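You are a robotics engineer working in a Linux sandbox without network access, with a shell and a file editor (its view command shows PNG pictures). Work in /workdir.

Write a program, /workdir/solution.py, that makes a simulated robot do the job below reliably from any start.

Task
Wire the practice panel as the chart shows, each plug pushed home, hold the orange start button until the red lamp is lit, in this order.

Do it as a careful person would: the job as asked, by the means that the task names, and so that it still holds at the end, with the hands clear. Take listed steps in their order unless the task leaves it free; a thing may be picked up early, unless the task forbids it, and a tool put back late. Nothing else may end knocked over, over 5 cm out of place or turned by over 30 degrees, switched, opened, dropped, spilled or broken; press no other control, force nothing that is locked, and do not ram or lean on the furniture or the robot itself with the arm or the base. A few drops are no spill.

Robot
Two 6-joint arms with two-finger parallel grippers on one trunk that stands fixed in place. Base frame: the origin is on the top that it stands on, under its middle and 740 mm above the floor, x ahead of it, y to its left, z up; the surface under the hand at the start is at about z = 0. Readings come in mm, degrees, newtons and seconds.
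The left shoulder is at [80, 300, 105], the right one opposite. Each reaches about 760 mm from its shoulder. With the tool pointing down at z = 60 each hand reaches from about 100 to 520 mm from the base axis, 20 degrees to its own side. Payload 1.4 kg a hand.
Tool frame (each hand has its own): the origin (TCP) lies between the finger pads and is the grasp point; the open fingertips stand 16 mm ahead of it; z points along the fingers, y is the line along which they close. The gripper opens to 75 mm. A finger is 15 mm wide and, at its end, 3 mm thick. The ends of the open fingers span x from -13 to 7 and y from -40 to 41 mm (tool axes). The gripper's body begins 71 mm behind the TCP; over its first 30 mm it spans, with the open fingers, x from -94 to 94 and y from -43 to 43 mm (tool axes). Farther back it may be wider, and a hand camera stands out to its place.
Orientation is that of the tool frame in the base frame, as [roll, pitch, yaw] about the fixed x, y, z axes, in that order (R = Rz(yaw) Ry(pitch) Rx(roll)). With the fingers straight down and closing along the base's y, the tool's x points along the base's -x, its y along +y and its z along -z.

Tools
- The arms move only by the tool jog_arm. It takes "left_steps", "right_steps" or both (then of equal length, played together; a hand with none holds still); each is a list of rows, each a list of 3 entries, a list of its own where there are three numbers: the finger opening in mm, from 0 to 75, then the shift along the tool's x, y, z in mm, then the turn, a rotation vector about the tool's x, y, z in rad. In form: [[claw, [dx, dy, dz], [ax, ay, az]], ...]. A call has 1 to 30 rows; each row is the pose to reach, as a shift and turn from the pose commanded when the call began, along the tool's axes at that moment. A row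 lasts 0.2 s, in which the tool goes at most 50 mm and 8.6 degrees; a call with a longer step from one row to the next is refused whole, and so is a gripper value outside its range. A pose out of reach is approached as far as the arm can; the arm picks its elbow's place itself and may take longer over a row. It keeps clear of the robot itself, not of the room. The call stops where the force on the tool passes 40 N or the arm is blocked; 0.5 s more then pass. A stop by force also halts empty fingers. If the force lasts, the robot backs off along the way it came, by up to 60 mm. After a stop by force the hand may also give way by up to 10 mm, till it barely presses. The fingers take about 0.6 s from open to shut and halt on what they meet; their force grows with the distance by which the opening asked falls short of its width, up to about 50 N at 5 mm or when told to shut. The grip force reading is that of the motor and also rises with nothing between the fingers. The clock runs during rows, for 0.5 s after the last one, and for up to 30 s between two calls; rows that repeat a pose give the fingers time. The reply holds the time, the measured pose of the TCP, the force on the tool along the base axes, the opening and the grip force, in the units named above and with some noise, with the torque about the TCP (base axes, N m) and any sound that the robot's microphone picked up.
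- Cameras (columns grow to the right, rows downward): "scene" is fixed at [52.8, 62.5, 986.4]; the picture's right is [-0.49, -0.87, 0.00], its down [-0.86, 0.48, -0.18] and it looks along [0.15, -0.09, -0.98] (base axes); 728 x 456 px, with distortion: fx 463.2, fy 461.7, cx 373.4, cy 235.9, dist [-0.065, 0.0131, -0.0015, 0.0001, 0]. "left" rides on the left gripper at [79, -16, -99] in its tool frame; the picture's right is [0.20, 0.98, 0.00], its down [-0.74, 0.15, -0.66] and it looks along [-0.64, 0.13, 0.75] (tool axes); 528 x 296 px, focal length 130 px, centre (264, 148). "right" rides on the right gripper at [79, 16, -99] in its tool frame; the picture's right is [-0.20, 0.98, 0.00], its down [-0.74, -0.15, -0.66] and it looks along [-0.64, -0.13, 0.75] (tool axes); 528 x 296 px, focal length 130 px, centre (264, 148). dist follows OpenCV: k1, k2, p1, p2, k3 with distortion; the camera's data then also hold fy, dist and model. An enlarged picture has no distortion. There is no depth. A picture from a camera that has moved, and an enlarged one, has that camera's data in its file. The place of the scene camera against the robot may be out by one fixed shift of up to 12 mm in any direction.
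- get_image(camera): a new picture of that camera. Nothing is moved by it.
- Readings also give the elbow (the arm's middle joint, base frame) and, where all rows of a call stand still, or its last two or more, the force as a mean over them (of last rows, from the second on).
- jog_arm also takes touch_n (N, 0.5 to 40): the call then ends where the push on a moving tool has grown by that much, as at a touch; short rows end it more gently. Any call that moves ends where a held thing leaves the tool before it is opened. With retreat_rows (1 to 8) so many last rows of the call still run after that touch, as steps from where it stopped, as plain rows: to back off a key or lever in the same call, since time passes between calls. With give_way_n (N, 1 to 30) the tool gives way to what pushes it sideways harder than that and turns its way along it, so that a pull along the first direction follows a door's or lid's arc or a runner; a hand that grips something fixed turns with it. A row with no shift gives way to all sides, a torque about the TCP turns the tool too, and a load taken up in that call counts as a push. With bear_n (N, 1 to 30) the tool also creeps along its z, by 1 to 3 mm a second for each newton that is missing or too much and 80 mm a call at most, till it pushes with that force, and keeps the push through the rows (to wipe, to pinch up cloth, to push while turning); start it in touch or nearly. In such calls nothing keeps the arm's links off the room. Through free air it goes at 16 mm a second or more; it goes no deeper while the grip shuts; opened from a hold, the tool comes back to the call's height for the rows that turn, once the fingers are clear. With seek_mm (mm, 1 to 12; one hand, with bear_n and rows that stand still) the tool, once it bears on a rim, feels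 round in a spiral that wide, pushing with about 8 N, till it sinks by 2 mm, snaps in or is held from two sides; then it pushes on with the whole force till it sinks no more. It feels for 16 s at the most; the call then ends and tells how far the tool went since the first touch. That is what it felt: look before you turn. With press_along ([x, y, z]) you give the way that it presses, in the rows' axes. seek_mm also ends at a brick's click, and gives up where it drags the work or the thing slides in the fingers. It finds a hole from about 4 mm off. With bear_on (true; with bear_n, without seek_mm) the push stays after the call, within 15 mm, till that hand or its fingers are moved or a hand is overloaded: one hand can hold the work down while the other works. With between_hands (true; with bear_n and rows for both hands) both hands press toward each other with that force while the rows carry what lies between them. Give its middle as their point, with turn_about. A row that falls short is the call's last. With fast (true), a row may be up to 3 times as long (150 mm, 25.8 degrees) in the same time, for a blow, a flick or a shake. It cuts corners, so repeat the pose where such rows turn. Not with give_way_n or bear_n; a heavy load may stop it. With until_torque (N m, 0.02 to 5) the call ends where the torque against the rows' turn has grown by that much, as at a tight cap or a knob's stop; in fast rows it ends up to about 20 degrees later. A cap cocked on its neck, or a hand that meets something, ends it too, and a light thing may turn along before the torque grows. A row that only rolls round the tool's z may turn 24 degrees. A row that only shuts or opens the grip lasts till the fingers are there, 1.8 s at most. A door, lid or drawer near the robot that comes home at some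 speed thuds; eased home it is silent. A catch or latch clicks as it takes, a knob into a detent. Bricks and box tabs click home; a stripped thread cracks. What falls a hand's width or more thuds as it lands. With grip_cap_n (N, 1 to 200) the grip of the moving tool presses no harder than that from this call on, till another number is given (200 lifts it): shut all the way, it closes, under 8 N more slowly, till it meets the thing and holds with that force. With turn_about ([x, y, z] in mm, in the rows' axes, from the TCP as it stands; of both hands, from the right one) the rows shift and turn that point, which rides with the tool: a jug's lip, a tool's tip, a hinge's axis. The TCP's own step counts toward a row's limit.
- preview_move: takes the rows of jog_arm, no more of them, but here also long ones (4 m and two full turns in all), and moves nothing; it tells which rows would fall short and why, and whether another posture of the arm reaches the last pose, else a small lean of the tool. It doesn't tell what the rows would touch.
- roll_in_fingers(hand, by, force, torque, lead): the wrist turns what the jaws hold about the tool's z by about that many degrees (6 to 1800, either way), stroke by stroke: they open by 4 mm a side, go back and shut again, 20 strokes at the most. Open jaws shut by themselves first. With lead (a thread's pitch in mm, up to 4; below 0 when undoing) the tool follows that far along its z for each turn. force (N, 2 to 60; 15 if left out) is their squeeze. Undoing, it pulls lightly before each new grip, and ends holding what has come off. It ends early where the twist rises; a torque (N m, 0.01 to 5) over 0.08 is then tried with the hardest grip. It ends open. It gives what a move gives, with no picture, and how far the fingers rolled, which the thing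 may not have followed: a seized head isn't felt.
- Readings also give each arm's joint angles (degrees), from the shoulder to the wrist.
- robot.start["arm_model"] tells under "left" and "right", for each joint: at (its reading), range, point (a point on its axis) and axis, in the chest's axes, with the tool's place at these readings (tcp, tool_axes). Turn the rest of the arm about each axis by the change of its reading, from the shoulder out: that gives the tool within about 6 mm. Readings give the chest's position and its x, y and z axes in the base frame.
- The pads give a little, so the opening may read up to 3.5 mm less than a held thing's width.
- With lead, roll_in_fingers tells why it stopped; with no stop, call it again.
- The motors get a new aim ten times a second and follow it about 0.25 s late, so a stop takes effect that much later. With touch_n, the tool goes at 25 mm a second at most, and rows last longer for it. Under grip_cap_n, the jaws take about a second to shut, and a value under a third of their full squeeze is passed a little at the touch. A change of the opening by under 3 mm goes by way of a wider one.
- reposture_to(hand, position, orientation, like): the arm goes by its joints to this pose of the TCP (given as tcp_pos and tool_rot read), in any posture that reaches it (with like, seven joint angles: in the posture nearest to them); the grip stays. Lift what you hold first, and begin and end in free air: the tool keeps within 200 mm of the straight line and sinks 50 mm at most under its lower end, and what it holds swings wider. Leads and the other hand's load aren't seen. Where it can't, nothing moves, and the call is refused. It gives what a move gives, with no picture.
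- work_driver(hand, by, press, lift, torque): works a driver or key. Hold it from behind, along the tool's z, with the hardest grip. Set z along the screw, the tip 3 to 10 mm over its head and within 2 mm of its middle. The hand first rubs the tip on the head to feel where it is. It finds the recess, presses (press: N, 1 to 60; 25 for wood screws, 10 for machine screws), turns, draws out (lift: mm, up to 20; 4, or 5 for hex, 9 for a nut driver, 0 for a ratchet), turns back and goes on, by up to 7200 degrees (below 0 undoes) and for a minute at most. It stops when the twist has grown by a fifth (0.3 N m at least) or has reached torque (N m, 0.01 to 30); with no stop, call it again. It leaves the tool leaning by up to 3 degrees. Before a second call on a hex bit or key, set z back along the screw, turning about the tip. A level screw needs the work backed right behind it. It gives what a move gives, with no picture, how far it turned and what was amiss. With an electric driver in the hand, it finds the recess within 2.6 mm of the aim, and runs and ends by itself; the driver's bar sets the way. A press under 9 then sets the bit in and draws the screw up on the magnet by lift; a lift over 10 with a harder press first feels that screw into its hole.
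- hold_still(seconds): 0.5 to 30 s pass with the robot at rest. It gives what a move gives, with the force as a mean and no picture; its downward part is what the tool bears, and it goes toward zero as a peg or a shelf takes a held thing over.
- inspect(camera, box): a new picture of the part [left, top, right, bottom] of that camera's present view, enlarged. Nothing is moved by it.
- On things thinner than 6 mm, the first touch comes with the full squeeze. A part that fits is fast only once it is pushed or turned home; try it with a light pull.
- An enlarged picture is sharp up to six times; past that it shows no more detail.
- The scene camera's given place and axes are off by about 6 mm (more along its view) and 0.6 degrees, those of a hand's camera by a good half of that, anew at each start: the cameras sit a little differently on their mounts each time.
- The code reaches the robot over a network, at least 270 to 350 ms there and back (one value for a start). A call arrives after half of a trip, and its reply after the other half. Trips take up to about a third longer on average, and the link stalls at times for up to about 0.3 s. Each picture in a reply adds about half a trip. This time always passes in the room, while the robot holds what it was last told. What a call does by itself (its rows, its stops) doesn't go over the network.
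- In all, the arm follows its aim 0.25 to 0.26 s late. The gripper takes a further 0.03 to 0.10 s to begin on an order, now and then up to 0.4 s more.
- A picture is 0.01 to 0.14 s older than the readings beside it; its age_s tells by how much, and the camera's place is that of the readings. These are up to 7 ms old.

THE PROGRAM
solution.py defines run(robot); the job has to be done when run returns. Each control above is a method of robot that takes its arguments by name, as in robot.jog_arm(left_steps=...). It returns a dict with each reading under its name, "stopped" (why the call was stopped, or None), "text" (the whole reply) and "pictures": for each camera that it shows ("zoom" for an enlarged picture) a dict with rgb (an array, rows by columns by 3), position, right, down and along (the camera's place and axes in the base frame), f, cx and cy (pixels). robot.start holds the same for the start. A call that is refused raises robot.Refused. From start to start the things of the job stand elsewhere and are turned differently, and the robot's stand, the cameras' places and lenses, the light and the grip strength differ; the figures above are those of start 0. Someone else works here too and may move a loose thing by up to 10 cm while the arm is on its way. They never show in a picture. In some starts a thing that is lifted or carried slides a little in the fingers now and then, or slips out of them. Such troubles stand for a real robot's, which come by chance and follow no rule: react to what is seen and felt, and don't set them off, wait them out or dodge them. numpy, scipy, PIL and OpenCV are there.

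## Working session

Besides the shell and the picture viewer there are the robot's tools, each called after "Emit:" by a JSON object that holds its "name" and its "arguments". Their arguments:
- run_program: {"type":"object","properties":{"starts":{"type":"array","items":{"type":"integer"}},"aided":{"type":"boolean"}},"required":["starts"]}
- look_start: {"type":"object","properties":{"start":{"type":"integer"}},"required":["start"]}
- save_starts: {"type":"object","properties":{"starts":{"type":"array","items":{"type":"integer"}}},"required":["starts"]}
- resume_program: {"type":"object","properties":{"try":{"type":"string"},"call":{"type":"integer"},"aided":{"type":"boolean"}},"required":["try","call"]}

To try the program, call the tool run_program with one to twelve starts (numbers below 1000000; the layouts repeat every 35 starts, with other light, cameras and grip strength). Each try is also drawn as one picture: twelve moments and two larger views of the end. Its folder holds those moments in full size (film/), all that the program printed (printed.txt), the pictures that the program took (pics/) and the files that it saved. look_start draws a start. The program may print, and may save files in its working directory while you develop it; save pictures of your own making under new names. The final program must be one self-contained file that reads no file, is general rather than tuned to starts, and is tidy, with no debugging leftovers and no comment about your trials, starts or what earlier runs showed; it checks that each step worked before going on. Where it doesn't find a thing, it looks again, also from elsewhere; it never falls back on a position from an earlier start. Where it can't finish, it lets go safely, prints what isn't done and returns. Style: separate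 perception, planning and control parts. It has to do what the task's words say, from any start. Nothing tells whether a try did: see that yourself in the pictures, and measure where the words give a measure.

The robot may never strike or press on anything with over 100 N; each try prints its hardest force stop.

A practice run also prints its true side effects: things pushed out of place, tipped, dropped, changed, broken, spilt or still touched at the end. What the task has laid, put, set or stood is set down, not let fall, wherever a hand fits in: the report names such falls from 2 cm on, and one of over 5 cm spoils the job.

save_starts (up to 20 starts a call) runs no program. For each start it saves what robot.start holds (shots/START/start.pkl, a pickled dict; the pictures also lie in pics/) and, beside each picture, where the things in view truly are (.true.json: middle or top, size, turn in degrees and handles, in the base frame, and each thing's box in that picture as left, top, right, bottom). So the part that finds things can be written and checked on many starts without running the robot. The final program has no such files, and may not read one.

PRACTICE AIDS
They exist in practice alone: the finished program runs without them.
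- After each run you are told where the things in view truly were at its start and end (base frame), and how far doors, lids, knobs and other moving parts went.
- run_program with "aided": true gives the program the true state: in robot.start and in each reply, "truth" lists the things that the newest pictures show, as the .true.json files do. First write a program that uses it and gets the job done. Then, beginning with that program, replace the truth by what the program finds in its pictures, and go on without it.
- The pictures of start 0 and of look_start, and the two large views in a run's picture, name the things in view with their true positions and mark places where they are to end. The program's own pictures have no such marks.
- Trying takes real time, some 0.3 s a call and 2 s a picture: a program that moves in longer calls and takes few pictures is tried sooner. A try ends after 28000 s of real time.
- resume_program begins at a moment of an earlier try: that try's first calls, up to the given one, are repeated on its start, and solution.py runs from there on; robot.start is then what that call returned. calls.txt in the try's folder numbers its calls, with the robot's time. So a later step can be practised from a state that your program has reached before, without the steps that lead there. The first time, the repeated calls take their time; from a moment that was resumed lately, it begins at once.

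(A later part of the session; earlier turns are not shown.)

```bash
cd /workdir && cat parts/h_skills.py
```

```text
# ======================================================================================================
# Skills: what one arm does by sight
# ======================================================================================================

HOME_TOLERANCE = 1.3


def is_home(rise):
    return rise is not None and rise < HOME_TOLERANCE


class Worker:
    """An arm with its planner and its camera. Its partner works the other arm, and watches when it plugs in.

    held is the pose of the plug in its fingers. far_end is where the lead's other plug is, and anchor the same
    if that one is seated."""

    def __init__(self, room, arm, other):
        self.room, self.arm, self.planner = room, arm, Planner(room, arm, other)
        self.partner = self.colour = self.held = self.anchor = self.far_end = None
        self.seats, self.resting, self.watching = [], False, False

    def travel(self, goal, opening=None):
        """Go to a tool pose by a free route."""
        arm, loaded = self.arm, self.held is not None
        arm.opening, arm.model.fix = arm.opening if opening is None else opening, IDENTITY
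        self.resting = self.watching = False
        for _ in range(2):
            route = self.planner.route(arm.model.solve(goal)[0], max(arm.gap, arm.opening), self.held, self.anchor if loaded else None)
            if route is None:
                raise Setback(f'the {arm.name} arm has no free route')
            hindrance = arm.move(route, 0.7 if loaded else 1.0)
            if hindrance == MET:
                break
            if length(arm.tool[:3, 3] - goal[:3, 3]) < 15:
                return
        self.planner.shun(goal)
        raise Setback(f'the {arm.name} arm {hindrance or SHORT} on its way')

    def lift(self, height):
        """Raise the tool straight up, as far as the arm can."""
        for rise in (height, height / 2, height / 4):
            with suppress(Setback):
                return self.arm.glide(shifted(self.arm.tool, rise * UP))

    def rest(self):
        """Draw the arm back to its own side."""
        for choice in [] if self.resting else self.planner.rests()[:4]:
            try:
                self.travel(choice.tool, WIDE_OPEN)
                self.resting = True
                break
            except Setback:
                self.lift(30)
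        if not self.resting:
            raise Setback(f'the {self.arm.name} arm cannot draw back')

    # --- Seeing ---

    def sight(self, points):
        """Look at some points. If the panel is in the view, learn from it where the hand truly is."""
        view = self.arm.look(points)
        if locate_on_panel(view):
            self.arm.model.learn(self.arm.q, view.pose)
        return view

    def sight_fingers(self):
        """Learn where the camera sits on the hand from the open fingers, until two pictures agree on it."""
        arm = self.arm
        if len(self.seats) < 2 or np.sort(length(np.array(self.seats) - arm.model.seat[:3, 3]))[1] > 0.7:
            seat = find_camera_seat(arm.look_at_hand(cube(FINGER_MARK * [1, 0, 0.7], [1, 60, 22])), arm.gap)
            if seat is not None:
                self.seats.append(seat[:3, 3])
                arm.model.seat = pose(seat[:3, :3], np.median(self.seats, 0))

    def calibrate(self):
        """Learn the camera's seat and the arm's errors from several views of the fingers and the panel."""
        self.sight_fingers()
        for choice in self.planner.unlike(self.planner.outlooks(PANEL_TOP * UP, [130.0, 190.0], 45), 9):
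            with suppress(Setback):
                self.travel(choice.tool, WIDE_OPEN)
                self.sight_fingers()
                self.sight(cube(PANEL_TOP * UP, [115, 180, 0]))
            if len(self.arm.model.sightings) >= 4:
                break

    def watch(self, socket):
        """Go to where the camera has a socket and the partner's plug in view from the side, if it can."""
        for choice in self.planner.unlike(self.planner.lookouts(top_of(socket))[:80], 3):
            with suppress(Setback):
                self.travel(choice.tool, WIDE_OPEN)
                self.watching = self.sight(disc(top_of(socket), 90)).located
            if self.watching:
                break

    def sight_lying(self, plug, radius):
        """The loose plug that is nearest to where one was, and the other plugs in view."""
        middle = apply(plug, PLUG_MIDDLE)
        for wider in (1, 1.6):
            near_panel = radius > 100 and self.room.solid_distance(middle) < 50
            view = (self.sight if near_panel else self.arm.look)(disc(middle, wider * radius))
            ignored = unlikely_pixels(view, self.room)
            found = {colour: find_lying_plugs(view, colour, ignored, plug if colour == self.colour else None)
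                     for colour in LEAD_COLOURS}
            found[self.colour].sort(key=lambda sighting: length(sighting.middle - middle) - 30 * sighting.worth)
            if found[self.colour] and length(found[self.colour][0].middle - middle) < radius:
                return found[self.colour].pop(0).pose, [sighting.pose for sighting in sum(found.values(), [])]
        raise Setback(f'no {self.colour} plug lies under the {self.arm.name} hand')

    def sight_rise(self, socket):
        """How far a plug stands out of a socket that is in view; None if none is seen in it."""
        lookers = [self] + [self.partner] * self.partner.watching
        views = [worker.sight(cube(top_of(socket) + 15 * UP, [45, 45, 20])) for worker in lookers]
        rises = [find_standing_plug(view, self.colour, socket) for view in views if view.located]
        rises = [rise for rise in rises if rise is not None]
        return np.mean(rises) if rises else None

    def examine(self, socket):
        """How far a plug stands out of a socket, looked at from several sides; None if the socket is empty."""
        rises = []
        for choice in self.planner.unlike(self.planner.outlooks(top_of(socket) + 15 * UP, [110.0, 150.0], 25, (25, 40)), 4):
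            with suppress(Setback):
                self.travel(choice.tool, WIDE_OPEN)
                rises += [rise for rise in [self.sight_rise(socket)] if rise is not None]
            if len(rises) > 1 or rises and rises[0] < HOME_TOLERANCE / 2:
                break
        return np.mean(rises) if rises else None

    def look_over(self, sockets):
        """Which of some sockets are not seen to have their plugs home, from a few places well clear of the leads."""
        unseen = set(sockets)
        choices = self.planner.outlooks(PANEL_TOP * UP + [-20, 0, 0], [190.0, 240.0], 70, (25, 40, 55))
        for choice in self.planner.unlike(choices, 2):
            with suppress(Setback):
                if unseen:
                    self.travel(choice.tool, WIDE_OPEN)
                    self.sight(cube(PANEL_TOP * UP, [115, 180, 0]))
                for socket in sorted(unseen):
                    self.colour = self.room.seated[socket]
                    unseen -= {socket} if is_home(self.sight_rise(socket)) else set()
        return unseen

    def check_grip(self):
        if not HELD_GAPS[0] < self.arm.gap < HELD_GAPS[1]:
            self.held = None
            raise Setback(f'the {self.colour} plug is not in the fingers')

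    def sight_held(self, own=None, side=None):
        """See how the plug lies in the fingers, in a view of the hand's own camera and maybe one from the side."""
        self.check_grip()
        own = own or self.arm.look_at_hand(cube(PINCH + [12, 0, 10], [36, 12, 30]))
        own.pose = self.arm.model.seat
        if side:
            side.pose = inv(self.arm.tool) @ side.pose
        for views in [[own, side], [side], [own]] if side else [[own]]:
            sighting = find_held_plug(views, self.colour, self.held)
            if sighting:
                self.held = sighting.pose
                return sighting

    def sight_socket(self, socket):
        """Where the held pin's tip is from the top of a socket, by pictures that show both."""
        close, wide = (np.r_[disc(top_of(socket), radius), apply(self.arm.tool, cube(PINCH, 10))] for radius in (52, 130))
        own = self.sight(close)
        if not own.located and not self.sight(wide).located:
            raise Setback(f'the {self.arm.name} camera does not make out the panel around socket {socket}')
        self.sight_held(own, self.partner.sight(close) if self.partner.watching else None)
        return apply(self.arm.tool @ self.held, PIN_TIP) - top_of(socket)

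    # --- Picking up and laying down ---

    def can_take(self, grasp):
        over, down = self.arm.model.solve(np.array([shifted(grasp.tool, rise * grasp.way) for rise in (30, -4)]))[0]
        route = self.planner.route(over, PICK_OPENING)
        return route is not None and self.arm.can_follow([*route, down])

    def choose_grasp(self, plug, others):
        """A good grasp near the hand's present pose that the robot agrees to."""
        for _ in range(6):
            choices = self.planner.grasps(plug, others)[:40]
            if not choices:
                break
            grasp = min(choices, key=lambda c: c.cost + length(change_between(self.arm.tool, c.tool)[:3]) / 30)
            if self.can_take(grasp):
                return grasp
            self.planner.shun(grasp.tool)
        raise Setback(f'the {self.arm.name} hand cannot take the {self.colour} plug where it lies')

    def approach(self, plug, grasp):
        """Come close over a loose plug, following it by sight. Gives its pose and the grasp."""
        for _ in range(4):
            self.travel(shifted(grasp.tool, 70 * grasp.way), PICK_OPENING)
            before, (plug, others) = grasp, self.sight_lying(plug, 130)
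            grasp = self.choose_grasp(plug, others)
            if length(change_between(before.tool, grasp.tool)) < 45:
                self.arm.opening = grasp.opening
                self.arm.settle(shifted(grasp.tool, 24 * grasp.way), PINCH, 3)
                before, (plug, others) = grasp, self.sight_lying(plug, 55)
                grasp = self.choose_grasp(plug, others)
                if length(change_between(before.tool, grasp.tool)) < 20:
                    return plug, grasp
        raise Setback(f'the {self.colour} plug does not lie still')

    def grip(self, plug):
        self.arm.set_fingers(0, grip_cap_n=200)
        self.held = held_plug(grip_angle(inv(self.arm.tool) @ plug))
        self.check_grip()

    def let_go(self):
        self.arm.set_fingers(RELEASE_OPENING)
        self.held = None
        self.lift(60)

    def pick(self, plug, grasp):
        """Set the fingertips on the ground to both sides of a loose plug, grip it and lift it."""
        arm = self.arm
        plug, grasp = self.approach(plug, grasp)
        arm.opening = grasp.opening
        try:
            arm.settle(shifted(grasp.tool, 13 * grasp.way), PINCH, 1.5)
            arm.glide(shifted(grasp.tool, -2 * grasp.way), 0.15, pressing=True)
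            arm.bear(shifted(grasp.tool, -2 * UP), SHUT_TIPS, 2.5)
            self.grip(plug)
        except Setback:
            self.planner.shun(grasp.tool)
            raise
        arm.glide(shifted(arm.tool, 40 * grasp.way))
        self.sight_held()

    def lay_down(self, berth):
        self.travel(shifted(berth.tool, 50 * UP))
        self.arm.glide(shifted(berth.tool, -2 * UP), 0.2, pressing=True)
        self.let_go()

    # --- Turning the plug in the fingers ---

    def pivot(self, toward):
        """Turn the plug in a light grip by leading its pin against the panel's wall until it lies flat on it."""
        arm = self.arm
        choices = self.planner.pivots(self.held, arm.tool[:3, 3], toward, self.far_end, self.anchor)
        if not choices:
            raise Setback('there is no place to turn the plug')
        end, way = choices[0].tool, choices[0].way
        start = self.planner.pivot_start(self.held, end, way)
        self.travel(shifted(start, 45 * UP))
        self.sight(disc(apply(end, PINCH) - 50 * way - 13 * UP, 85))
        self.check_grip()
        arm.settle(start, PINCH, 2)
        arm.set_fingers(0, grip_cap_n=2)
        try:
            beyond, apart = 10.0, np.inf
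            for _ in range(5):
                arm.glide(shifted(end, -beyond * way), 0.1, pressing=True)
                before, apart = apart, (apply(arm.tool, PINCH) - apply(end, PINCH)) @ way + 3.5
                if apart < 0 or before - apart < 0.6:
                    break
                beyond += min(1.5 + 1.2 * apart, 6)
            pressed = arm.tool
            arm.glide(shifted(pressed, -4 * way), pressing=True)
        finally:
            arm.set_fingers(0, grip_cap_n=200)
        self.held = held_plug(grip_angle(inv(pressed) @ frame(-UP, way, UP)), grip_place(self.held)[0] - 1, 2.5)
        arm.glide(shifted(arm.tool, 12 * way))
        self.lift(50)
        self.sight_held()

    def is_straight(self):
        return bool(GRIP_ANGLES[0] < grip_angle(self.held) < GRIP_ANGLES[1])

    def straighten(self, toward):
        """Bring the plug nearly in line with the fingers."""
        for _ in range(4):
            if not self.is_straight():
                self.pivot(toward)
        if not self.is_straight():
            raise Setback(f'the {self.colour} plug does not turn in the fingers')

    # --- Plugging in ---

    def upright(self):
        """The tool's rotation in which the held plug points straight down."""
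        return turn_onto((self.arm.tool @ self.held)[:3, 2], -UP) @ self.arm.tool[:3, :3]

    def line_up(self, socket):
        """Bring the pin's tip just over the socket's hole."""
        arm = self.arm
        for step in range(7):
            off = self.sight_socket(socket)
            lean, tip = angle_between((arm.tool @ self.held)[:3, 2], -UP), apply(self.held, PIN_TIP)
            if not GRIP_ANGLES[0] - 5 < grip_angle(self.held) < GRIP_ANGLES[1] + 4:
                raise Setback(f'the {self.colour} plug lies askew in the fingers')
            if off[2] < -2:
                self.lift(20)
            elif length(off[:2]) < 0.7 + 0.12 * step and off[2] < 6.5 and lean < 3:
                return
            else:
                height = 6 if off[2] > 14 else 3.5
                R = self.upright() if height > 5 or lean > 1.8 else arm.tool[:3, :3]
                arm.settle(placed(R, tip, top_of(socket) + height * UP), tip, 0.1 + 0.12 * height)

    def push_home(self, socket):
        """Push a plug whose pin is in the socket until it snaps in, rocking it if it binds. Tells whether it is home."""
        arm, rig, front = self.arm, self.arm.rig, self.held[:3, 3]
        upright, since = self.upright(), len(rig.sounds)
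        for force, rock in ((12, 0), (SNAP_FORCE, 0), (SNAP_FORCE, 2), (SNAP_FORCE, -2), (27, 0)):
            hindrance = arm.bear(placed(upright @ turn([0, 1, 0], np.float64(rock)), front, top_of(socket)), front, force)
            if hindrance == MET or rig.heard('snap', since):
                break
        arm.bear(placed(upright, front, top_of(socket)), front, 2, 0.3)
        off = self.sight_socket(socket)
        return length(off[:2]) < 3 and off[2] + PIN_LENGTH < (4 if rig.heard('snap', since) else 0.8)

    def plug_in(self, socket):
        """Lead the pin into the socket and push it home. Tells whether that worked."""
        for _ in range(3):
            self.line_up(socket)
            self.arm.bear(shifted(self.arm.tool, -11 * UP), apply(self.held, PIN_TIP), 3, 0.08)
            off = self.sight_socket(socket)
            if off[2] < -3 and length(off[:2]) < 3 and self.push_home(socket):
                return True
            self.lift(25)
        return False

    def leave_seated(self, socket):
        """Let go of a plug in a socket. Tells whether it is then seen to be home."""
        self.room.seated[socket] = self.colour
        self.planner.shunned.clear()
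        self.let_go()
        return is_home(self.sight_rise(socket))

    def insert(self, socket):
        """Put the held plug into a socket, from one side after another. Tells whether it was seen to stay home."""
        tried = []
        for _ in range(3):
            self.partner.rest()
            self.straighten(top_of(socket))
            choices = self.planner.insertions(self.held, socket, self.anchor)
            if not choices:
                raise Setback(f'the {self.arm.name} hand cannot reach socket {socket}')
            tool = min(choices, key=lambda c: c.cost + 5 * sum(length(change_between(c.tool, t)[:3]) < 35 for t in tried)).tool
            try:
                self.travel(shifted(tool, (PIN_LENGTH + 30) * UP))
                self.check_grip()
                self.partner.watch(socket)
                if self.plug_in(socket):
                    return self.leave_seated(socket)
            except Setback:
                self.check_grip()
                self.lift(30)
            tried += [tool] * self.is_straight()
        raise Setback(f'the {self.colour} plug does not go into socket {socket}')

    def reseat(self, socket, rise):
        """Take hold of a plug that stands out of its socket, and push it home. Tells whether it was seen to stay so."""
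        choices = self.planner.insertions(held_plug(BEST_GRIP_ANGLE), socket)
        if not choices:
            raise Setback(f'the {self.arm.name} hand cannot reach socket {socket}')
        self.travel(shifted(choices[0].tool, 60 * UP), PICK_OPENING)
        self.partner.watch(socket)
        try:
            for height in (35, rise):
                self.sight(disc(top_of(socket), 70))
                self.arm.settle(shifted(choices[0].tool, height * UP), PINCH, 1.2)
            self.grip(seated_plug(socket))
            self.sight_socket(socket)
            self.push_home(socket)
        finally:
            home = self.leave_seated(socket)
        return home

    # --- Pressing the button ---

    def hold_start(self, press):
        """Hold START down until the RUN lamp is seen to light. Tells whether it did."""
        arm, around = self.arm, disc((top_of('START') + top_of('RUN')) / 2, 85)
        self.travel(shifted(press.tool, 70 * UP), 0)
        for height in (20, 4):
            self.sight(around)
            arm.settle(shifted(press.tool, height * UP), SHUT_TIPS, 1.5)
        try:
            view = self.sight(around)
            if not view.located:
                raise Setback(f'the {arm.name} camera does not make out the button')
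            unlit = lamp_glow(view)
            for force in (5, 5, 9, 9, 14, 14):
                arm.bear(shifted(press.tool, -BUTTON_TRAVEL * UP), SHUT_TIPS, force)
                arm.rig.call('hold_still', seconds=2)
                if is_lit(lamp_glow(self.sight(around)), unlit):
                    return True
            return False
        finally:
            self.lift(70)
```

```bash
cd /workdir && cat parts/f_planning.py parts/g_control.py
```

```text
# ======================================================================================================
# Planning
# ======================================================================================================

BEST_GRIP_ANGLE, GRIP_ANGLES = 30.0, (10.0, 43.0)
PICK_OPENING, RELEASE_OPENING, WIDE_OPEN = 27.0, 20.0, 74.0
PIVOT_HEIGHT, PIVOT_SWING, WRIST_GIVE = 65.0, 54.0, 5.0
LEASH, SNAP_FORCE = 255.0, 20.0

# Ways to straddle a plug, tighter and tighter: the opening, how far off its middle, the least free room, the cost.
STRADDLES = [(PICK_OPENING, 0, 0, 0), (19, 0, 0, 1.5), (19, 2.5, 0, 2.5), (19, -2.5, 0, 2.5), (19, 4.5, -2, 4), (19, -4.5, -2, 4)]


def hand_balls(opening, camera_y):
    """Balls (x, y, z, radius) that cover a hand with some room for error, in the tool's frame."""
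    finger = [(5, 14, 2), (-2, 14, 2), (3.5, 5, 3.5), (-9, 5, 3.5), (2, -8, 5.5), (-20, -7, 5.5), (-27, -15, 7), (0, -24, 8),
              (-35, -24, 8), (-44, -34, 10), (-2, -44, 11), (-28, -44, 11), (-53, -44, 11), (-67, -53, 12), (-82, -62, 14)]
    return np.array([(x, side * (opening / 2 + 0.8 * r), z, r) for x, z, r in finger for side in (-1, 1)]
                    + [(x, y, -77, 18) for x in (-6, -44, -82) for y in (-30, 0, 30)]
                    + [(-44, 0, z, 38) for z in (-110, -140, -170)]
                    + [(20, 0, -122, 16), (55, camera_y / 2, -118, 16), (88, camera_y, -109, 26)])


def plug_balls(held):
    along = np.array([(16, 2.5), (8, 2.5), (-4, 6.5), (-17, 6.5), (-30, 6.5)])
    return np.c_[apply(held, along[:, :1] * UP), along[:, 1]]


def tilted(camera_side, tilt):
    """Tool rotations with the fingers down and the camera toward a level direction, sunk by a tilt."""
    angle = np.radians(tilt)[..., None]
    return frame(-np.cos(angle) * UP - np.sin(angle) * camera_side, np.cross(camera_side, UP), np.zeros(3))[..., :3, :3]


def shortfall(value, wanted):
    return np.maximum(1 - value / wanted, 0) ** 2


@dataclass
class Choice:
    """A planned tool pose, what it costs, and the direction and the finger opening that belong to it."""
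    cost: float
    tool: np.ndarray
    way: np.ndarray = None
    opening: float = None


@dataclass
class Room:
    """What the hands have to keep clear of."""
    pole: np.ndarray
    chart: np.ndarray = None
    seated: dict = field(default_factory=dict)

    def plug_distance(self, points):
        return reduce(np.minimum, [segment_distance(points, top_of(socket), top_of(socket) + 65 * UP) - PLUG_RADIUS
                                   for socket in self.seated], np.full(points.shape[:-1], 999.0))

    def sight_room(self, eyes, target):
        """How far the lines of sight to a target pass from the seated plugs."""
        return self.plug_distance(target + np.linspace(0, 1, 25)[:, None] * (eyes - target)[:, None]).min(1)

    def solid_distance(self, points):
        """How far points are from the panel and the plugs in it."""
        return np.minimum(box_distance(points, *FIXED_BOXES[0]), self.plug_distance(points))

    def distance(self, points):
        x, _, z = np.moveaxis(points, -1, 0)
        from_pole = length(points[..., :2] - self.pole[:2])
        distances = [z, BACK_WALL - x, from_pole - 26, np.maximum(from_pole - 52, z - 40), self.plug_distance(points)]
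        distances += [box_distance(points, *box) for box in FIXED_BOXES]
        if self.chart is None:
            distances.append(box_distance(points, *CHART_ZONE))
        else:
            local = apply(inv(self.chart), points)
            behind = box_distance(local, CHART_SIZE * [0, -0.5, 0], CHART_SIZE * [1, 0.5, 1])
            distances.append(np.maximum(local @ CHART_NORMAL, behind) - 10)
        return reduce(np.minimum, distances)


class Planner:
    """Chooses poses and routes for one arm while the other stands still. It shuns postures that have failed."""

    def __init__(self, room, arm, other):
        self.room, self.arm, self.other, self.shunned = room, arm, other, []

    def shun(self, tool):
        self.shunned.append(self.arm.model.solve(tool)[0])

    def own_room(self, q, balls):
        """The least free room between a hand and its own arm or the camera pole, for a stack of joint angles."""
        model = self.arm.model
        hand, joints = apply(model.tool(q), balls[:, :3]), model.skeleton(q)
        upper_arm = joints[:, :1] + np.linspace(0, 0.8, 6)[:, None] * (joints[:, 1:2] - joints[:, :1])
        distances = [length(hand[:, :, None] - upper_arm[:, None]).min(2) - 42, length(hand[..., :2] - self.room.pole[:2]) - 26,
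                     segment_distance(hand, model.foot, model.foot + 90 * UP) - 50]
        return (reduce(np.minimum, distances) - balls[:, 3]).min(1)

    def other_distance(self, points):
        other = self.other
        chain = [other.model.foot, *other.model.skeleton(other.q)]
        rods = [*zip(chain, chain[1:], (55, 50, 45, 45, 42)), (chain[4], other.tool[:3, 3], 65), (chain[4], other.camera[:3, 3], 40)]
        return reduce(np.minimum, [segment_distance(points, a, b) - radius for a, b, radius in rods])

    def clearance(self, q, opening, held=None):
        """The least free room around the arm for a stack of joint angles."""
        model = self.arm.model
        balls = hand_balls(opening, model.seat[1, 3])
        balls = balls if held is None else np.r_[balls, plug_balls(held)]
        joints = model.skeleton(q)
        links = [joints[:, k] + share * (joints[:, k + 1] - joints[:, k]) for k in (0, 1) for share in (0.25, 0.5, 0.75, 1)]
        points = np.concatenate([apply(model.tool(q), balls[:, :3]), np.stack(links, 1), joints[:, 3:]], 1)
        distances = np.minimum(self.room.distance(points), self.other_distance(points)) - np.r_[balls[:, 3], [45] * 8, 42, 42]
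        return np.minimum(distances.min(1), self.own_room(q, balls))

    @staticmethod
    def slack(tools, anchor):
        """How much farther the hand can take a lead from its fixed end."""
        return np.full(tools.shape[:-2], LEASH) - (0 if anchor is None else length(tools[..., :3, 3] - anchor))

    def rate(self, stages, opening, least=0.0, wanted=12.0, held=None, anchor=None):
        """What it costs to go through each row of tool poses (stage, option, 4, 4); infinite where it cannot."""
        stages = np.asarray(stages)
        q, margin = self.arm.model.solve(stages)
        margin = margin.min(0)
        costs, able = np.full(len(margin), np.inf), np.flatnonzero(margin > 1.5)
        if len(able):
            q = q[:, able]
            clear = np.min([self.clearance(stage, opening, held) for stage in q], 0)
            clear = np.minimum(clear, self.slack(stages[:, able], anchor).min(0))
            twist = ((q[0, :, 4] - 90) / 60) ** 2 + (q[0, :, 5] / 150) ** 2
            twist += sum(9 * shortfall(length(q - failed).min(0), 50) for failed in self.shunned)
            costs[able] = np.where(clear < least, np.inf, twist + 4 * shortfall(margin[able], 10) + 4 * shortfall(clear, wanted))
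        return costs

    @staticmethod
    def ranked(costs, tools, ways=None, opening=None):
        return [Choice(costs[i], tools[i], None if ways is None else ways[i], opening)
                for i in np.argsort(costs) if np.isfinite(costs[i])]

    def rests(self):
        """Folded poses off to the arm's own side, where it is out of the way and out of the picture."""
        model = self.arm.model
        ahead, outward = bearing(model.base[:3, 0]), np.sign(model.kinematics.foot[1])
        swing, reach = grid(np.r_[-30:91:15.0], [230.0, 270.0])
        way = heading(ahead + outward * swing)
        tools = pose(tilted(-way, np.full(len(way), 35.0)), model.foot + reach[:, None] * way + 200 * UP)
        return self.ranked(self.rate([tools], WIDE_OPEN, 5, 60) + ((swing - 55) / 50) ** 2 + reach / 200, tools)

    def outlooks(self, target, stand_off, clearance, tilts=(10, 25, 40, 55), slants=(0,)):
        """Poses from which the camera has a target in free view: ahead of the fingers, or by a slant between them."""
        azimuth, tilt, roll, distance, slant = grid(np.r_[0:360:20.0], tilts, [-30.0, 0, 30], stand_off, slants)
        R = tilted(heading(azimuth), tilt) @ turn(UP, roll)
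        tools = pose(R, target - distance[:, None] * (R @ turn([0, 1, 0], -slant))[:, :, 2])
        hidden = shortfall(self.room.sight_room(apply(tools, self.arm.model.seat[:3, 3]), target), 12)
        return self.ranked(self.rate([tools], WIDE_OPEN, clearance, clearance + 30) + (tilt / 90) ** 2 + 2 * hidden, tools)

    def lookouts(self, target):
        """Outlooks from which the plug in the other hand is seen from the side."""
        choices = self.outlooks(target, [130.0, 170.0, 220.0, 280.0, 350.0], 20, (0, 12, 24, 36, 48), (0, 25, 50))
        for choice in choices:
            sight = apply(choice.tool, self.arm.model.seat[:3, 3]) - target
            sideways, steepness = abs(unit(sight) @ self.other.tool[:3, 1]), dip(-sight)
            hidden = self.room.sight_room(np.array([target + sight]), target + 20 * UP)[0] < 4
            choice.cost += 8 * shortfall(sideways, 0.85) + 20 * (sideways < 0.35) + 3 * hidden + length(sight) / 150
            choice.cost += ((steepness - 35) / 14) ** 4
        return sorted((choice for choice in choices if choice.cost < 20), key=lambda choice: choice.cost)

    def unlike(self, choices, count):
        """The best choice and others that differ most from it and from each other in their joint angles."""
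        q = self.arm.model.solve(np.array([choice.tool for choice in choices]).reshape(-1, 4, 4))[0]
        costs, taken = np.array([choice.cost for choice in choices]), [0][:len(choices)]
        while 0 < len(taken) < min(count, len(choices)):
            taken.append(int((length(q[:, None] - q[taken]).min(1) - 12 * costs).argmax()))
        return [choices[i] for i in taken]

    def grasps(self, plug, others=()):
        """Ways to take a loose plug by its body, best first. Each way is the direction to come in from."""
        axis = plug[:3, 2]
        azimuth, tip, lean = grid(np.r_[0:360:18.0], np.r_[-24:25:8.0], np.r_[-24:25:8.0])
        R = tilted(heading(bearing(axis) + azimuth), -tip) @ turn([1, 0, 0], lean)
        across, skew, along = np.moveaxis(axis @ R, 1, 0)
        skew, to_turn = np.degrees(np.arcsin(skew.clip(-1, 1))), np.abs(np.degrees(np.arctan2(across, along)) - BEST_GRIP_ANGLE)
        fair = np.abs(skew) < 20
        R, plain = R[fair], (to_turn / 15 + 3 * (to_turn > PIVOT_SWING + 6) + (lean / 14) ** 2 + (skew / 13) ** 2)[fair]
        ways, choices = unit(UP - R[:, 2:, 1] * R[:, :, 1] - 0.5 * R[:, :, 2]), []
        for opening, aside, least, extra in STRADDLES:
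            if choices and choices[0].cost < plain.min() + extra + 1:
                break
            tools = placed(R, PINCH + [0, aside, 0], apply(plug, [0, 0, -HOLD_BACK]))
            tips = apply(tools, [[1, side * (opening / 2 + 1.5), FINGER_TIP] for side in (-1, 1)])
            costs = plain + extra + self.rate([shifted(tools, rise * ways) for rise in (8, 45)], opening, least, 5)
            balls = hand_balls(opening, self.arm.model.seat[1, 3])[8:]
            sunk = (self.room.solid_distance(apply(shifted(tools, -2 * UP), balls[:, :3])) - balls[:, 3]).min(1)
            costs += np.where(sunk < least - 2, np.inf, 3 * shortfall(sunk, 8))
            for other in others:
                apart = segment_distance(tips, apply(other, [0, 0, -BOOT_END]), apply(other, PIN_TIP)).min(1)
                costs += 12 * shortfall(apart - PLUG_RADIUS, 9)
            choices = sorted(choices + self.ranked(costs, tools, ways, opening), key=lambda choice: choice.cost)
        return choices

    def pivots(self, held, here, toward, far_end=None, anchor=None):
        """Poses in which a wall of the panel has turned a held plug upright. Each way leads back from that wall.

        To spare the wrist, the hand may come at the wall askew."""
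        angle = grip_angle(held)
        turned = np.clip(BEST_GRIP_ANGLE - WRIST_GIVE * np.sign(angle - BEST_GRIP_ANGLE) - angle, -PIVOT_SWING, PIVOT_SWING)
        walls, outs = square_outline(PIVOT_HEIGHT * UP, PANEL_HALF, 11)
        site, askew, extra = grid(np.arange(len(walls)), np.r_[-30:31:6.0], [0.0, 10.0])
        sites, ways = walls[site] + PLUG_RADIUS * outs[site], heading(bearing(outs[site]) + askew)
        tools = placed(tilted(np.sign(turned) * ways, angle + turned - np.sign(turned) * extra), PINCH, sites)
        start = self.pivot_start(held, tools, ways)
        costs = self.rate([tools, start, shifted(start, 45 * UP)], 2 * PLUG_RADIUS, 0, 6, anchor=anchor)
        costs += self.rate([start], 2 * PLUG_RADIUS, 0, 6, held) / 2 + 1.5 * (extra > 0) + (askew / 18) ** 2
        costs += 0 if far_end is None else np.maximum(length(sites - far_end) - 150, 0) / 25
        return self.ranked(costs + length(sites - here) / 60 + length(sites - toward) / 150, tools, ways)

    @staticmethod
    def pivot_start(held, tool, way):
        """The pose from which the pin sets out toward the wall, low enough to ride up it."""
        tip = apply(tool @ held, PIN_TIP)
        beyond = ((apply(tool, PINCH) - tip) * way).sum(-1) - PLUG_RADIUS
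        return shifted(tool, (beyond[..., None] + 12) * way - np.clip(tip[..., 2:] - 24, 0, 16) * UP)

    def insertions(self, held, socket, anchor=None):
        """Tool poses with the held plug home in a socket. The camera sees the socket, and the arm has room to push."""
        model = self.arm.model
        tools = seated_plug(socket) @ pose(turn(UP, np.r_[0:360:10.0]), np.zeros(3)) @ inv(held)
        stages = [tools, shifted(tools, (PIN_LENGTH + 4) * UP), shifted(tools, 70 * UP)]
        costs = self.rate(stages, RELEASE_OPENING, 0, 14, anchor=anchor)
        aims = model.aim_to_press(model.solve(tools)[0], held[:3, 3], SNAP_FORCE + 2)
        costs += 3 * shortfall(self.own_room(aims, hand_balls(0, model.seat[1, 3])) + 15, 25).clip(0, 3)
        costs += 3 * shortfall(model.kinematics.margin(aims) + 2, 6).clip(0, 3)
        free = self.room.sight_room(apply(stages[1], model.seat[:3, 3]), top_of(socket))
        return self.ranked(costs + np.where(free < 4, np.inf, 4 * shortfall(free, 22)), tools)

    def berths(self, held, near, others, anchor=None):
        """Poses that lay a held plug on the open table, as flat as the hand can. Each way is its pin's direction."""
        sites = np.concatenate([square_outline(np.zeros(3), PANEL_HALF + apart, 7)[0] for apart in (70, 120)])
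        site, azimuth = grid(np.arange(len(sites)), np.r_[0:360:30.0])
        side = np.sign(grip_angle(held))
        R = tilted(heading(azimuth), np.full(len(site), np.clip(grip_angle(held) - 90 * side, -24, 24)))
        tools, balls = placed(R, PINCH, sites[site]), np.r_[plug_balls(held), hand_balls(0, 0)[:4]]
        tools = shifted(tools, -(apply(tools[0], balls[:, :3])[:, 2] - balls[:, 3]).min() * UP)
        costs = self.rate([shifted(tools, rise * UP) for rise in (8, 60)], RELEASE_OPENING, 0, 6, anchor=anchor)
        costs += sum(8 * shortfall(length(sites[site] - other[:3, 3]), 70) for other in others)
        return self.ranked(costs + length(sites[site] - near) / 80, tools, side * heading(azimuth))

    def presses(self, button, lamp):
        """Poses with the shut fingertips on a button and a lamp in the camera's view."""
        azimuth, tilt = grid(np.r_[0:360:15.0], [0.0, 10, 20, 30])
        tools = placed(tilted(heading(azimuth), tilt), SHUT_TIPS, button)
        costs = self.rate([shifted(tools, rise * UP) for rise in (6, 35, 70)], 0, 0, 5)
        crowd = self.room.plug_distance(apply(tools, hand_balls(0, 0)[:, :3])).min(1)
        eyes = apply(tools, self.arm.model.seat[:3, 3])
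        hidden = shortfall(self.room.sight_room(eyes, lamp), 20) + shortfall(angle_between(lamp - eyes, button - eyes), 12)
        return self.ranked(costs + ((tilt - 15) / 20) ** 2 + 4 * shortfall(crowd, 50) + 4 * hidden, tools)

    def route(self, goal, opening, held=None, anchor=None):
        """Joint angles to pass on the way to a goal, keeping clear of everything; None if there is no way."""
        model, ends = self.arm.model, np.array([self.arm.q, goal])
        lifted = [model.solve(shifted(model.tool(ends), rise * UP))[0] for rise in (30, 70, 130)]
        raised = [ends + [0, -back, fold, -fold / 2, 0, 0] for back, fold in ((10, 0), (20, 8), (35, 25), (45, 15))]
        aside = [model.solve(shifted(model.tool(ends), 70 * way + 30 * UP))[0] for way in heading(np.r_[0:360:60.0])]
        for passes, leeway in ((lifted + raised, 2), (lifted + raised + aside, 7)):
            nodes = np.r_[ends, np.clip(np.concatenate(passes), *(model.kinematics.limits + [3, -3]).T)]
            order = self.cheapest_way(nodes, leeway, opening, held, anchor)
            if order:
                return nodes[order]

    def cheapest_way(self, nodes, leeway, opening, held, anchor):
        """The nodes to pass from the first to the second. No room on the way is by a leeway tighter than at the ends."""
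        pairs = np.array(np.triu_indices(len(nodes), 1))
        shares = (1 - np.cos(np.linspace(0, np.pi, 17)))[:, None] / 2
        paths = nodes[pairs[0], None] + shares * (nodes[pairs[1]] - nodes[pairs[0]])[:, None]
        tools = self.arm.model.tool(paths)
        steps = length(np.diff(tools[..., :3, 3], axis=1)) + 1.5 * length(np.diff(paths, axis=1))
        clear, slack = self.clearance(paths.reshape(-1, 6), opening, held).reshape(len(paths), -1), self.slack(tools, anchor)
        over_panel = np.maximum(1 - box_distance(tools[..., :2, 3], -PANEL_HALF, PANEL_HALF) / 60, 0).clip(0, 1)
        toll = 1 + 25 * shortfall(np.minimum(clear, slack), 30) + 8 * shortfall(tools[..., 2, 3], 110 + 90 * over_panel)
        costs = 30 + (steps * (toll[:, 1:] + toll[:, :-1]) / 2).sum(1)
        allowed = np.all([room.min(1) > min(0, room[0, 0], room[0, -1]) - leeway for room in (clear, slack)], 0)
        graph = np.zeros((len(nodes), len(nodes)))
        graph[tuple(pairs[:, allowed])] = costs[allowed]
        totals, before = dijkstra(graph, directed=False, indices=0, return_predecessors=True)
        if not np.isfinite(totals[1]):
            return []
        order = [1]
        while before[order[0]] != 0:
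            order.insert(0, before[order[0]])
        return order
# ======================================================================================================
# Control
# ======================================================================================================

MET, SHORT = 'met something', 'fell short'


class Setback(Exception):
    """A step did not work."""


class Rig:
    """Passes calls on to the robot, and keeps its latest readings and the sounds it has heard."""

    def __init__(self, robot):
        self.robot, self.start, self.readings, self.sounds = robot, robot.start, dict(robot.start), []

    def call(self, control, **arguments):
        try:
            reply = getattr(self.robot, control)(**arguments)
        except self.robot.Refused as refusal:
            raise Setback(f'{control} was refused: {refusal}')
        self.readings.update(reply)
        self.sounds += [line for line in reply['text'].splitlines() if line.startswith('heard')]
        return reply

    def heard(self, sound, since):
        return any(sound in line for line in self.sounds[since:])

    def picture(self, camera, whole=None, points=None):
        """A new picture, enlarged to the given points as far as the whole view has them."""
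        if points is None:
            return self.call('get_image', camera=camera)['pictures'][camera]
        pixels = np.clip(whole.project(points), 0, whole.size)
        size = whole.size * np.clip((np.ptp(pixels, axis=0) / whole.size).max(), 1 / 6, 0.98)
        corner = np.clip((pixels.min(0) + pixels.max(0) - size) / 2, 0, whole.size - size)
        box = [int(round(value)) for value in (*corner, *(corner + size))]
        return self.call('inspect', camera=camera, box=box)['pictures']['zoom']


def interpolate(places, known, rows):
    return np.stack([np.interp(places, known, column) for column in rows.T], 1)


def eased(effort):
    """Rising shares of a move, a row each, that start and end gently and do at most one unit of effort."""
    for count in range(2, 999):
        speeds = np.minimum(1, np.minimum(np.arange(1, count + 1) / 2.5, np.arange(count, 0, -1) ** 1.5 / 6))
        if speeds.sum() >= effort:
            return np.cumsum(speeds) / speeds.sum()


class Arm:
    """One arm. It moves in joint space, with the motors' aim ahead of the joints by their friction (in degrees)."""

    FRICTION = np.array([0.2, 0.5, 0.42, 0.42, 0.35, 0.3])
    ROW_MM, ROW_DEGREES, ROWS = 36.0, 7.0, 30

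    def __init__(self, rig, name, robot_pose):
        self.rig, self.name = rig, name
        self.first_picture = rig.start['pictures'][name]
        self.kinematics = Kinematics(rig.start['arm_model'][name], np.array(rig.start['chest position']))
        self.model = ArmModel(self.kinematics, robot_pose, inv(self.read_tool(rig.start)) @ camera_pose(self.first_picture))
        self.lead, self.opening = np.zeros(6), float(np.clip(self.gap, 0, 75))

    def read_tool(self, readings):
        angles, position = (readings[f'{self.name}_{key}'] for key in ('tool_rot', 'tcp_pos'))
        return pose(Rotation.from_euler('xyz', angles, degrees=True).as_matrix(), position)

    @property
    def q(self):
        return self.kinematics.solve(self.read_tool(self.rig.readings))[0]

    @property
    def unloaded(self):
        """The joint angles that the arm would go to if it pressed on nothing."""
        return self.q + self.lead - self.lead.clip(-self.FRICTION, self.FRICTION)

    @property
    def tool(self):
        return self.model.tool(self.q)

    @property
    def camera(self):
        return self.tool @ self.model.seat

    @property
    def gap(self):
        return self.rig.readings[f'{self.name}_finger_gap']

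    def look(self, points=None):
        picture = self.rig.picture(self.name, View(self.first_picture, self.camera, (0, 0)), points)
        return View(picture, self.camera, self.model.doubt)

    def look_at_hand(self, points):
        """A view of points of the tool's frame, posed in that frame."""
        return View(self.rig.picture(self.name, View(self.first_picture, self.model.seat, (0, 0)), points), self.model.seat, (0, 0))

    def steps(self, changes):
        return {f'{self.name}_steps': [[self.opening, change[:3, 3].tolist(), np.radians(rotvec(change[:3, :3])).tolist()]
                                       for change in changes]}

    def can_follow(self, waypoints):
        """Whether the robot itself expects to get through some joint angles."""
        corners = np.r_[[self.q], waypoints]
        done = np.r_[0, np.cumsum(length(np.diff(corners, axis=0)) + 10)]
        tools = self.kinematics.forward(interpolate(np.linspace(0, done[-1], self.ROWS), done, corners))
        return 'fall short' not in self.rig.call('preview_move', **self.steps(inv(tools[0]) @ tools[1:]))['text']

    def set_fingers(self, opening, **options):
        self.opening = float(opening)
        self.rig.call('jog_arm', **self.steps([IDENTITY] * 3), **options)

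    def move(self, waypoints, pace=1.0, pressing=False):
        """Go through joint angles. Gives what hindered the arm, if anything did."""
        corners = np.r_[[self.unloaded], np.clip(waypoints, *(self.kinematics.limits + [0.6, -0.6]).T)]
        path = np.concatenate([np.linspace(a, b, 2 + int(np.abs(b - a).max()))[1:] for a, b in zip(corners, corners[1:])])
        leads, turned_at = [self.lead.clip(-self.FRICTION, self.FRICTION)], corners[0]
        for q in path:
            going = np.abs(q - turned_at) > 0.04
            leads.append(np.where(going, np.sign(q - turned_at), leads[-1] / self.FRICTION).clip(-1, 1) * self.FRICTION)
            turned_at = np.where(going, q, turned_at)
        aims = np.r_[corners[:1], path] + leads
        tools = self.kinematics.forward(aims)
        changes = change_between(tools[:-1], tools[1:])
        efforts = np.maximum(length(changes[:, :3]) / self.ROW_DEGREES, length(changes[:, 3:]) / self.ROW_MM) / pace
        done = np.r_[0, np.cumsum(efforts + 1e-9)]
        hindrance, aim = self.play(interpolate(np.r_[0, eased(done[-1]), 1] * done[-1], done, aims))
        self.lead = aim - self.q
        if not pressing:
            slid = (np.abs(self.q - corners[0]) > 0.12) & (np.abs(leads[-1]) >= self.FRICTION) & (hindrance is None)
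            self.lead = np.where(slid, leads[-1], self.lead.clip(-self.FRICTION, self.FRICTION))
        return hindrance

    def play(self, aims):
        """Give the motors one aim after another. Gives what hindered that, and the aim that they are left with."""
        rows = self.kinematics.forward(aims)
        for first in range(1, len(rows), self.ROWS):
            reply = self.rig.call('jog_arm', **self.steps(inv(rows[first - 1]) @ rows[first:first + self.ROWS]))
            short = re.search(r'as far as the arm can: row (\d+)', reply['text'])
            if reply['stopped']:
                return MET, self.q
            if short:
                return SHORT, aims[first + int(short[1]) - 2:][:2].mean(0)
        return None, aims[-1]

    def glide(self, goal, pace=0.4, pressing=False):
        """Move the tool along a straight line. Gives what hindered it."""
        start = self.model.tool(self.unloaded)
        change = change_between(start, goal)
        shares = np.linspace(0, 1, 2 + int(length(change) / 8))[1:]
        q, margin = self.model.solve(np.array([nudged(start, share * change) for share in shares]))
        if margin[-1] < -2.5:
            raise Setback(f'the {self.name} arm cannot reach its goal')
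        return self.move(q, pace, pressing)

    def settle(self, goal, point, tolerance):
        """Glide until a point of the tool is where the goal pose has it."""
        for _ in range(3):
            hindrance = self.glide(goal)
            miss = length(apply(self.tool, point) - apply(goal, point))
            if hindrance == MET or miss < tolerance:
                break
        if hindrance == MET or hindrance and miss > tolerance + 2:
            raise Setback(f'the {self.name} hand {hindrance}')

    def bear(self, goal, point, force, pace=0.12):
        """Go to a pose close by, with the aim so far beyond it that a point of the tool presses down with a force."""
        return self.move([self.model.aim_to_press(self.model.solve(goal)[0], point, force)], pace, pressing=True)
```

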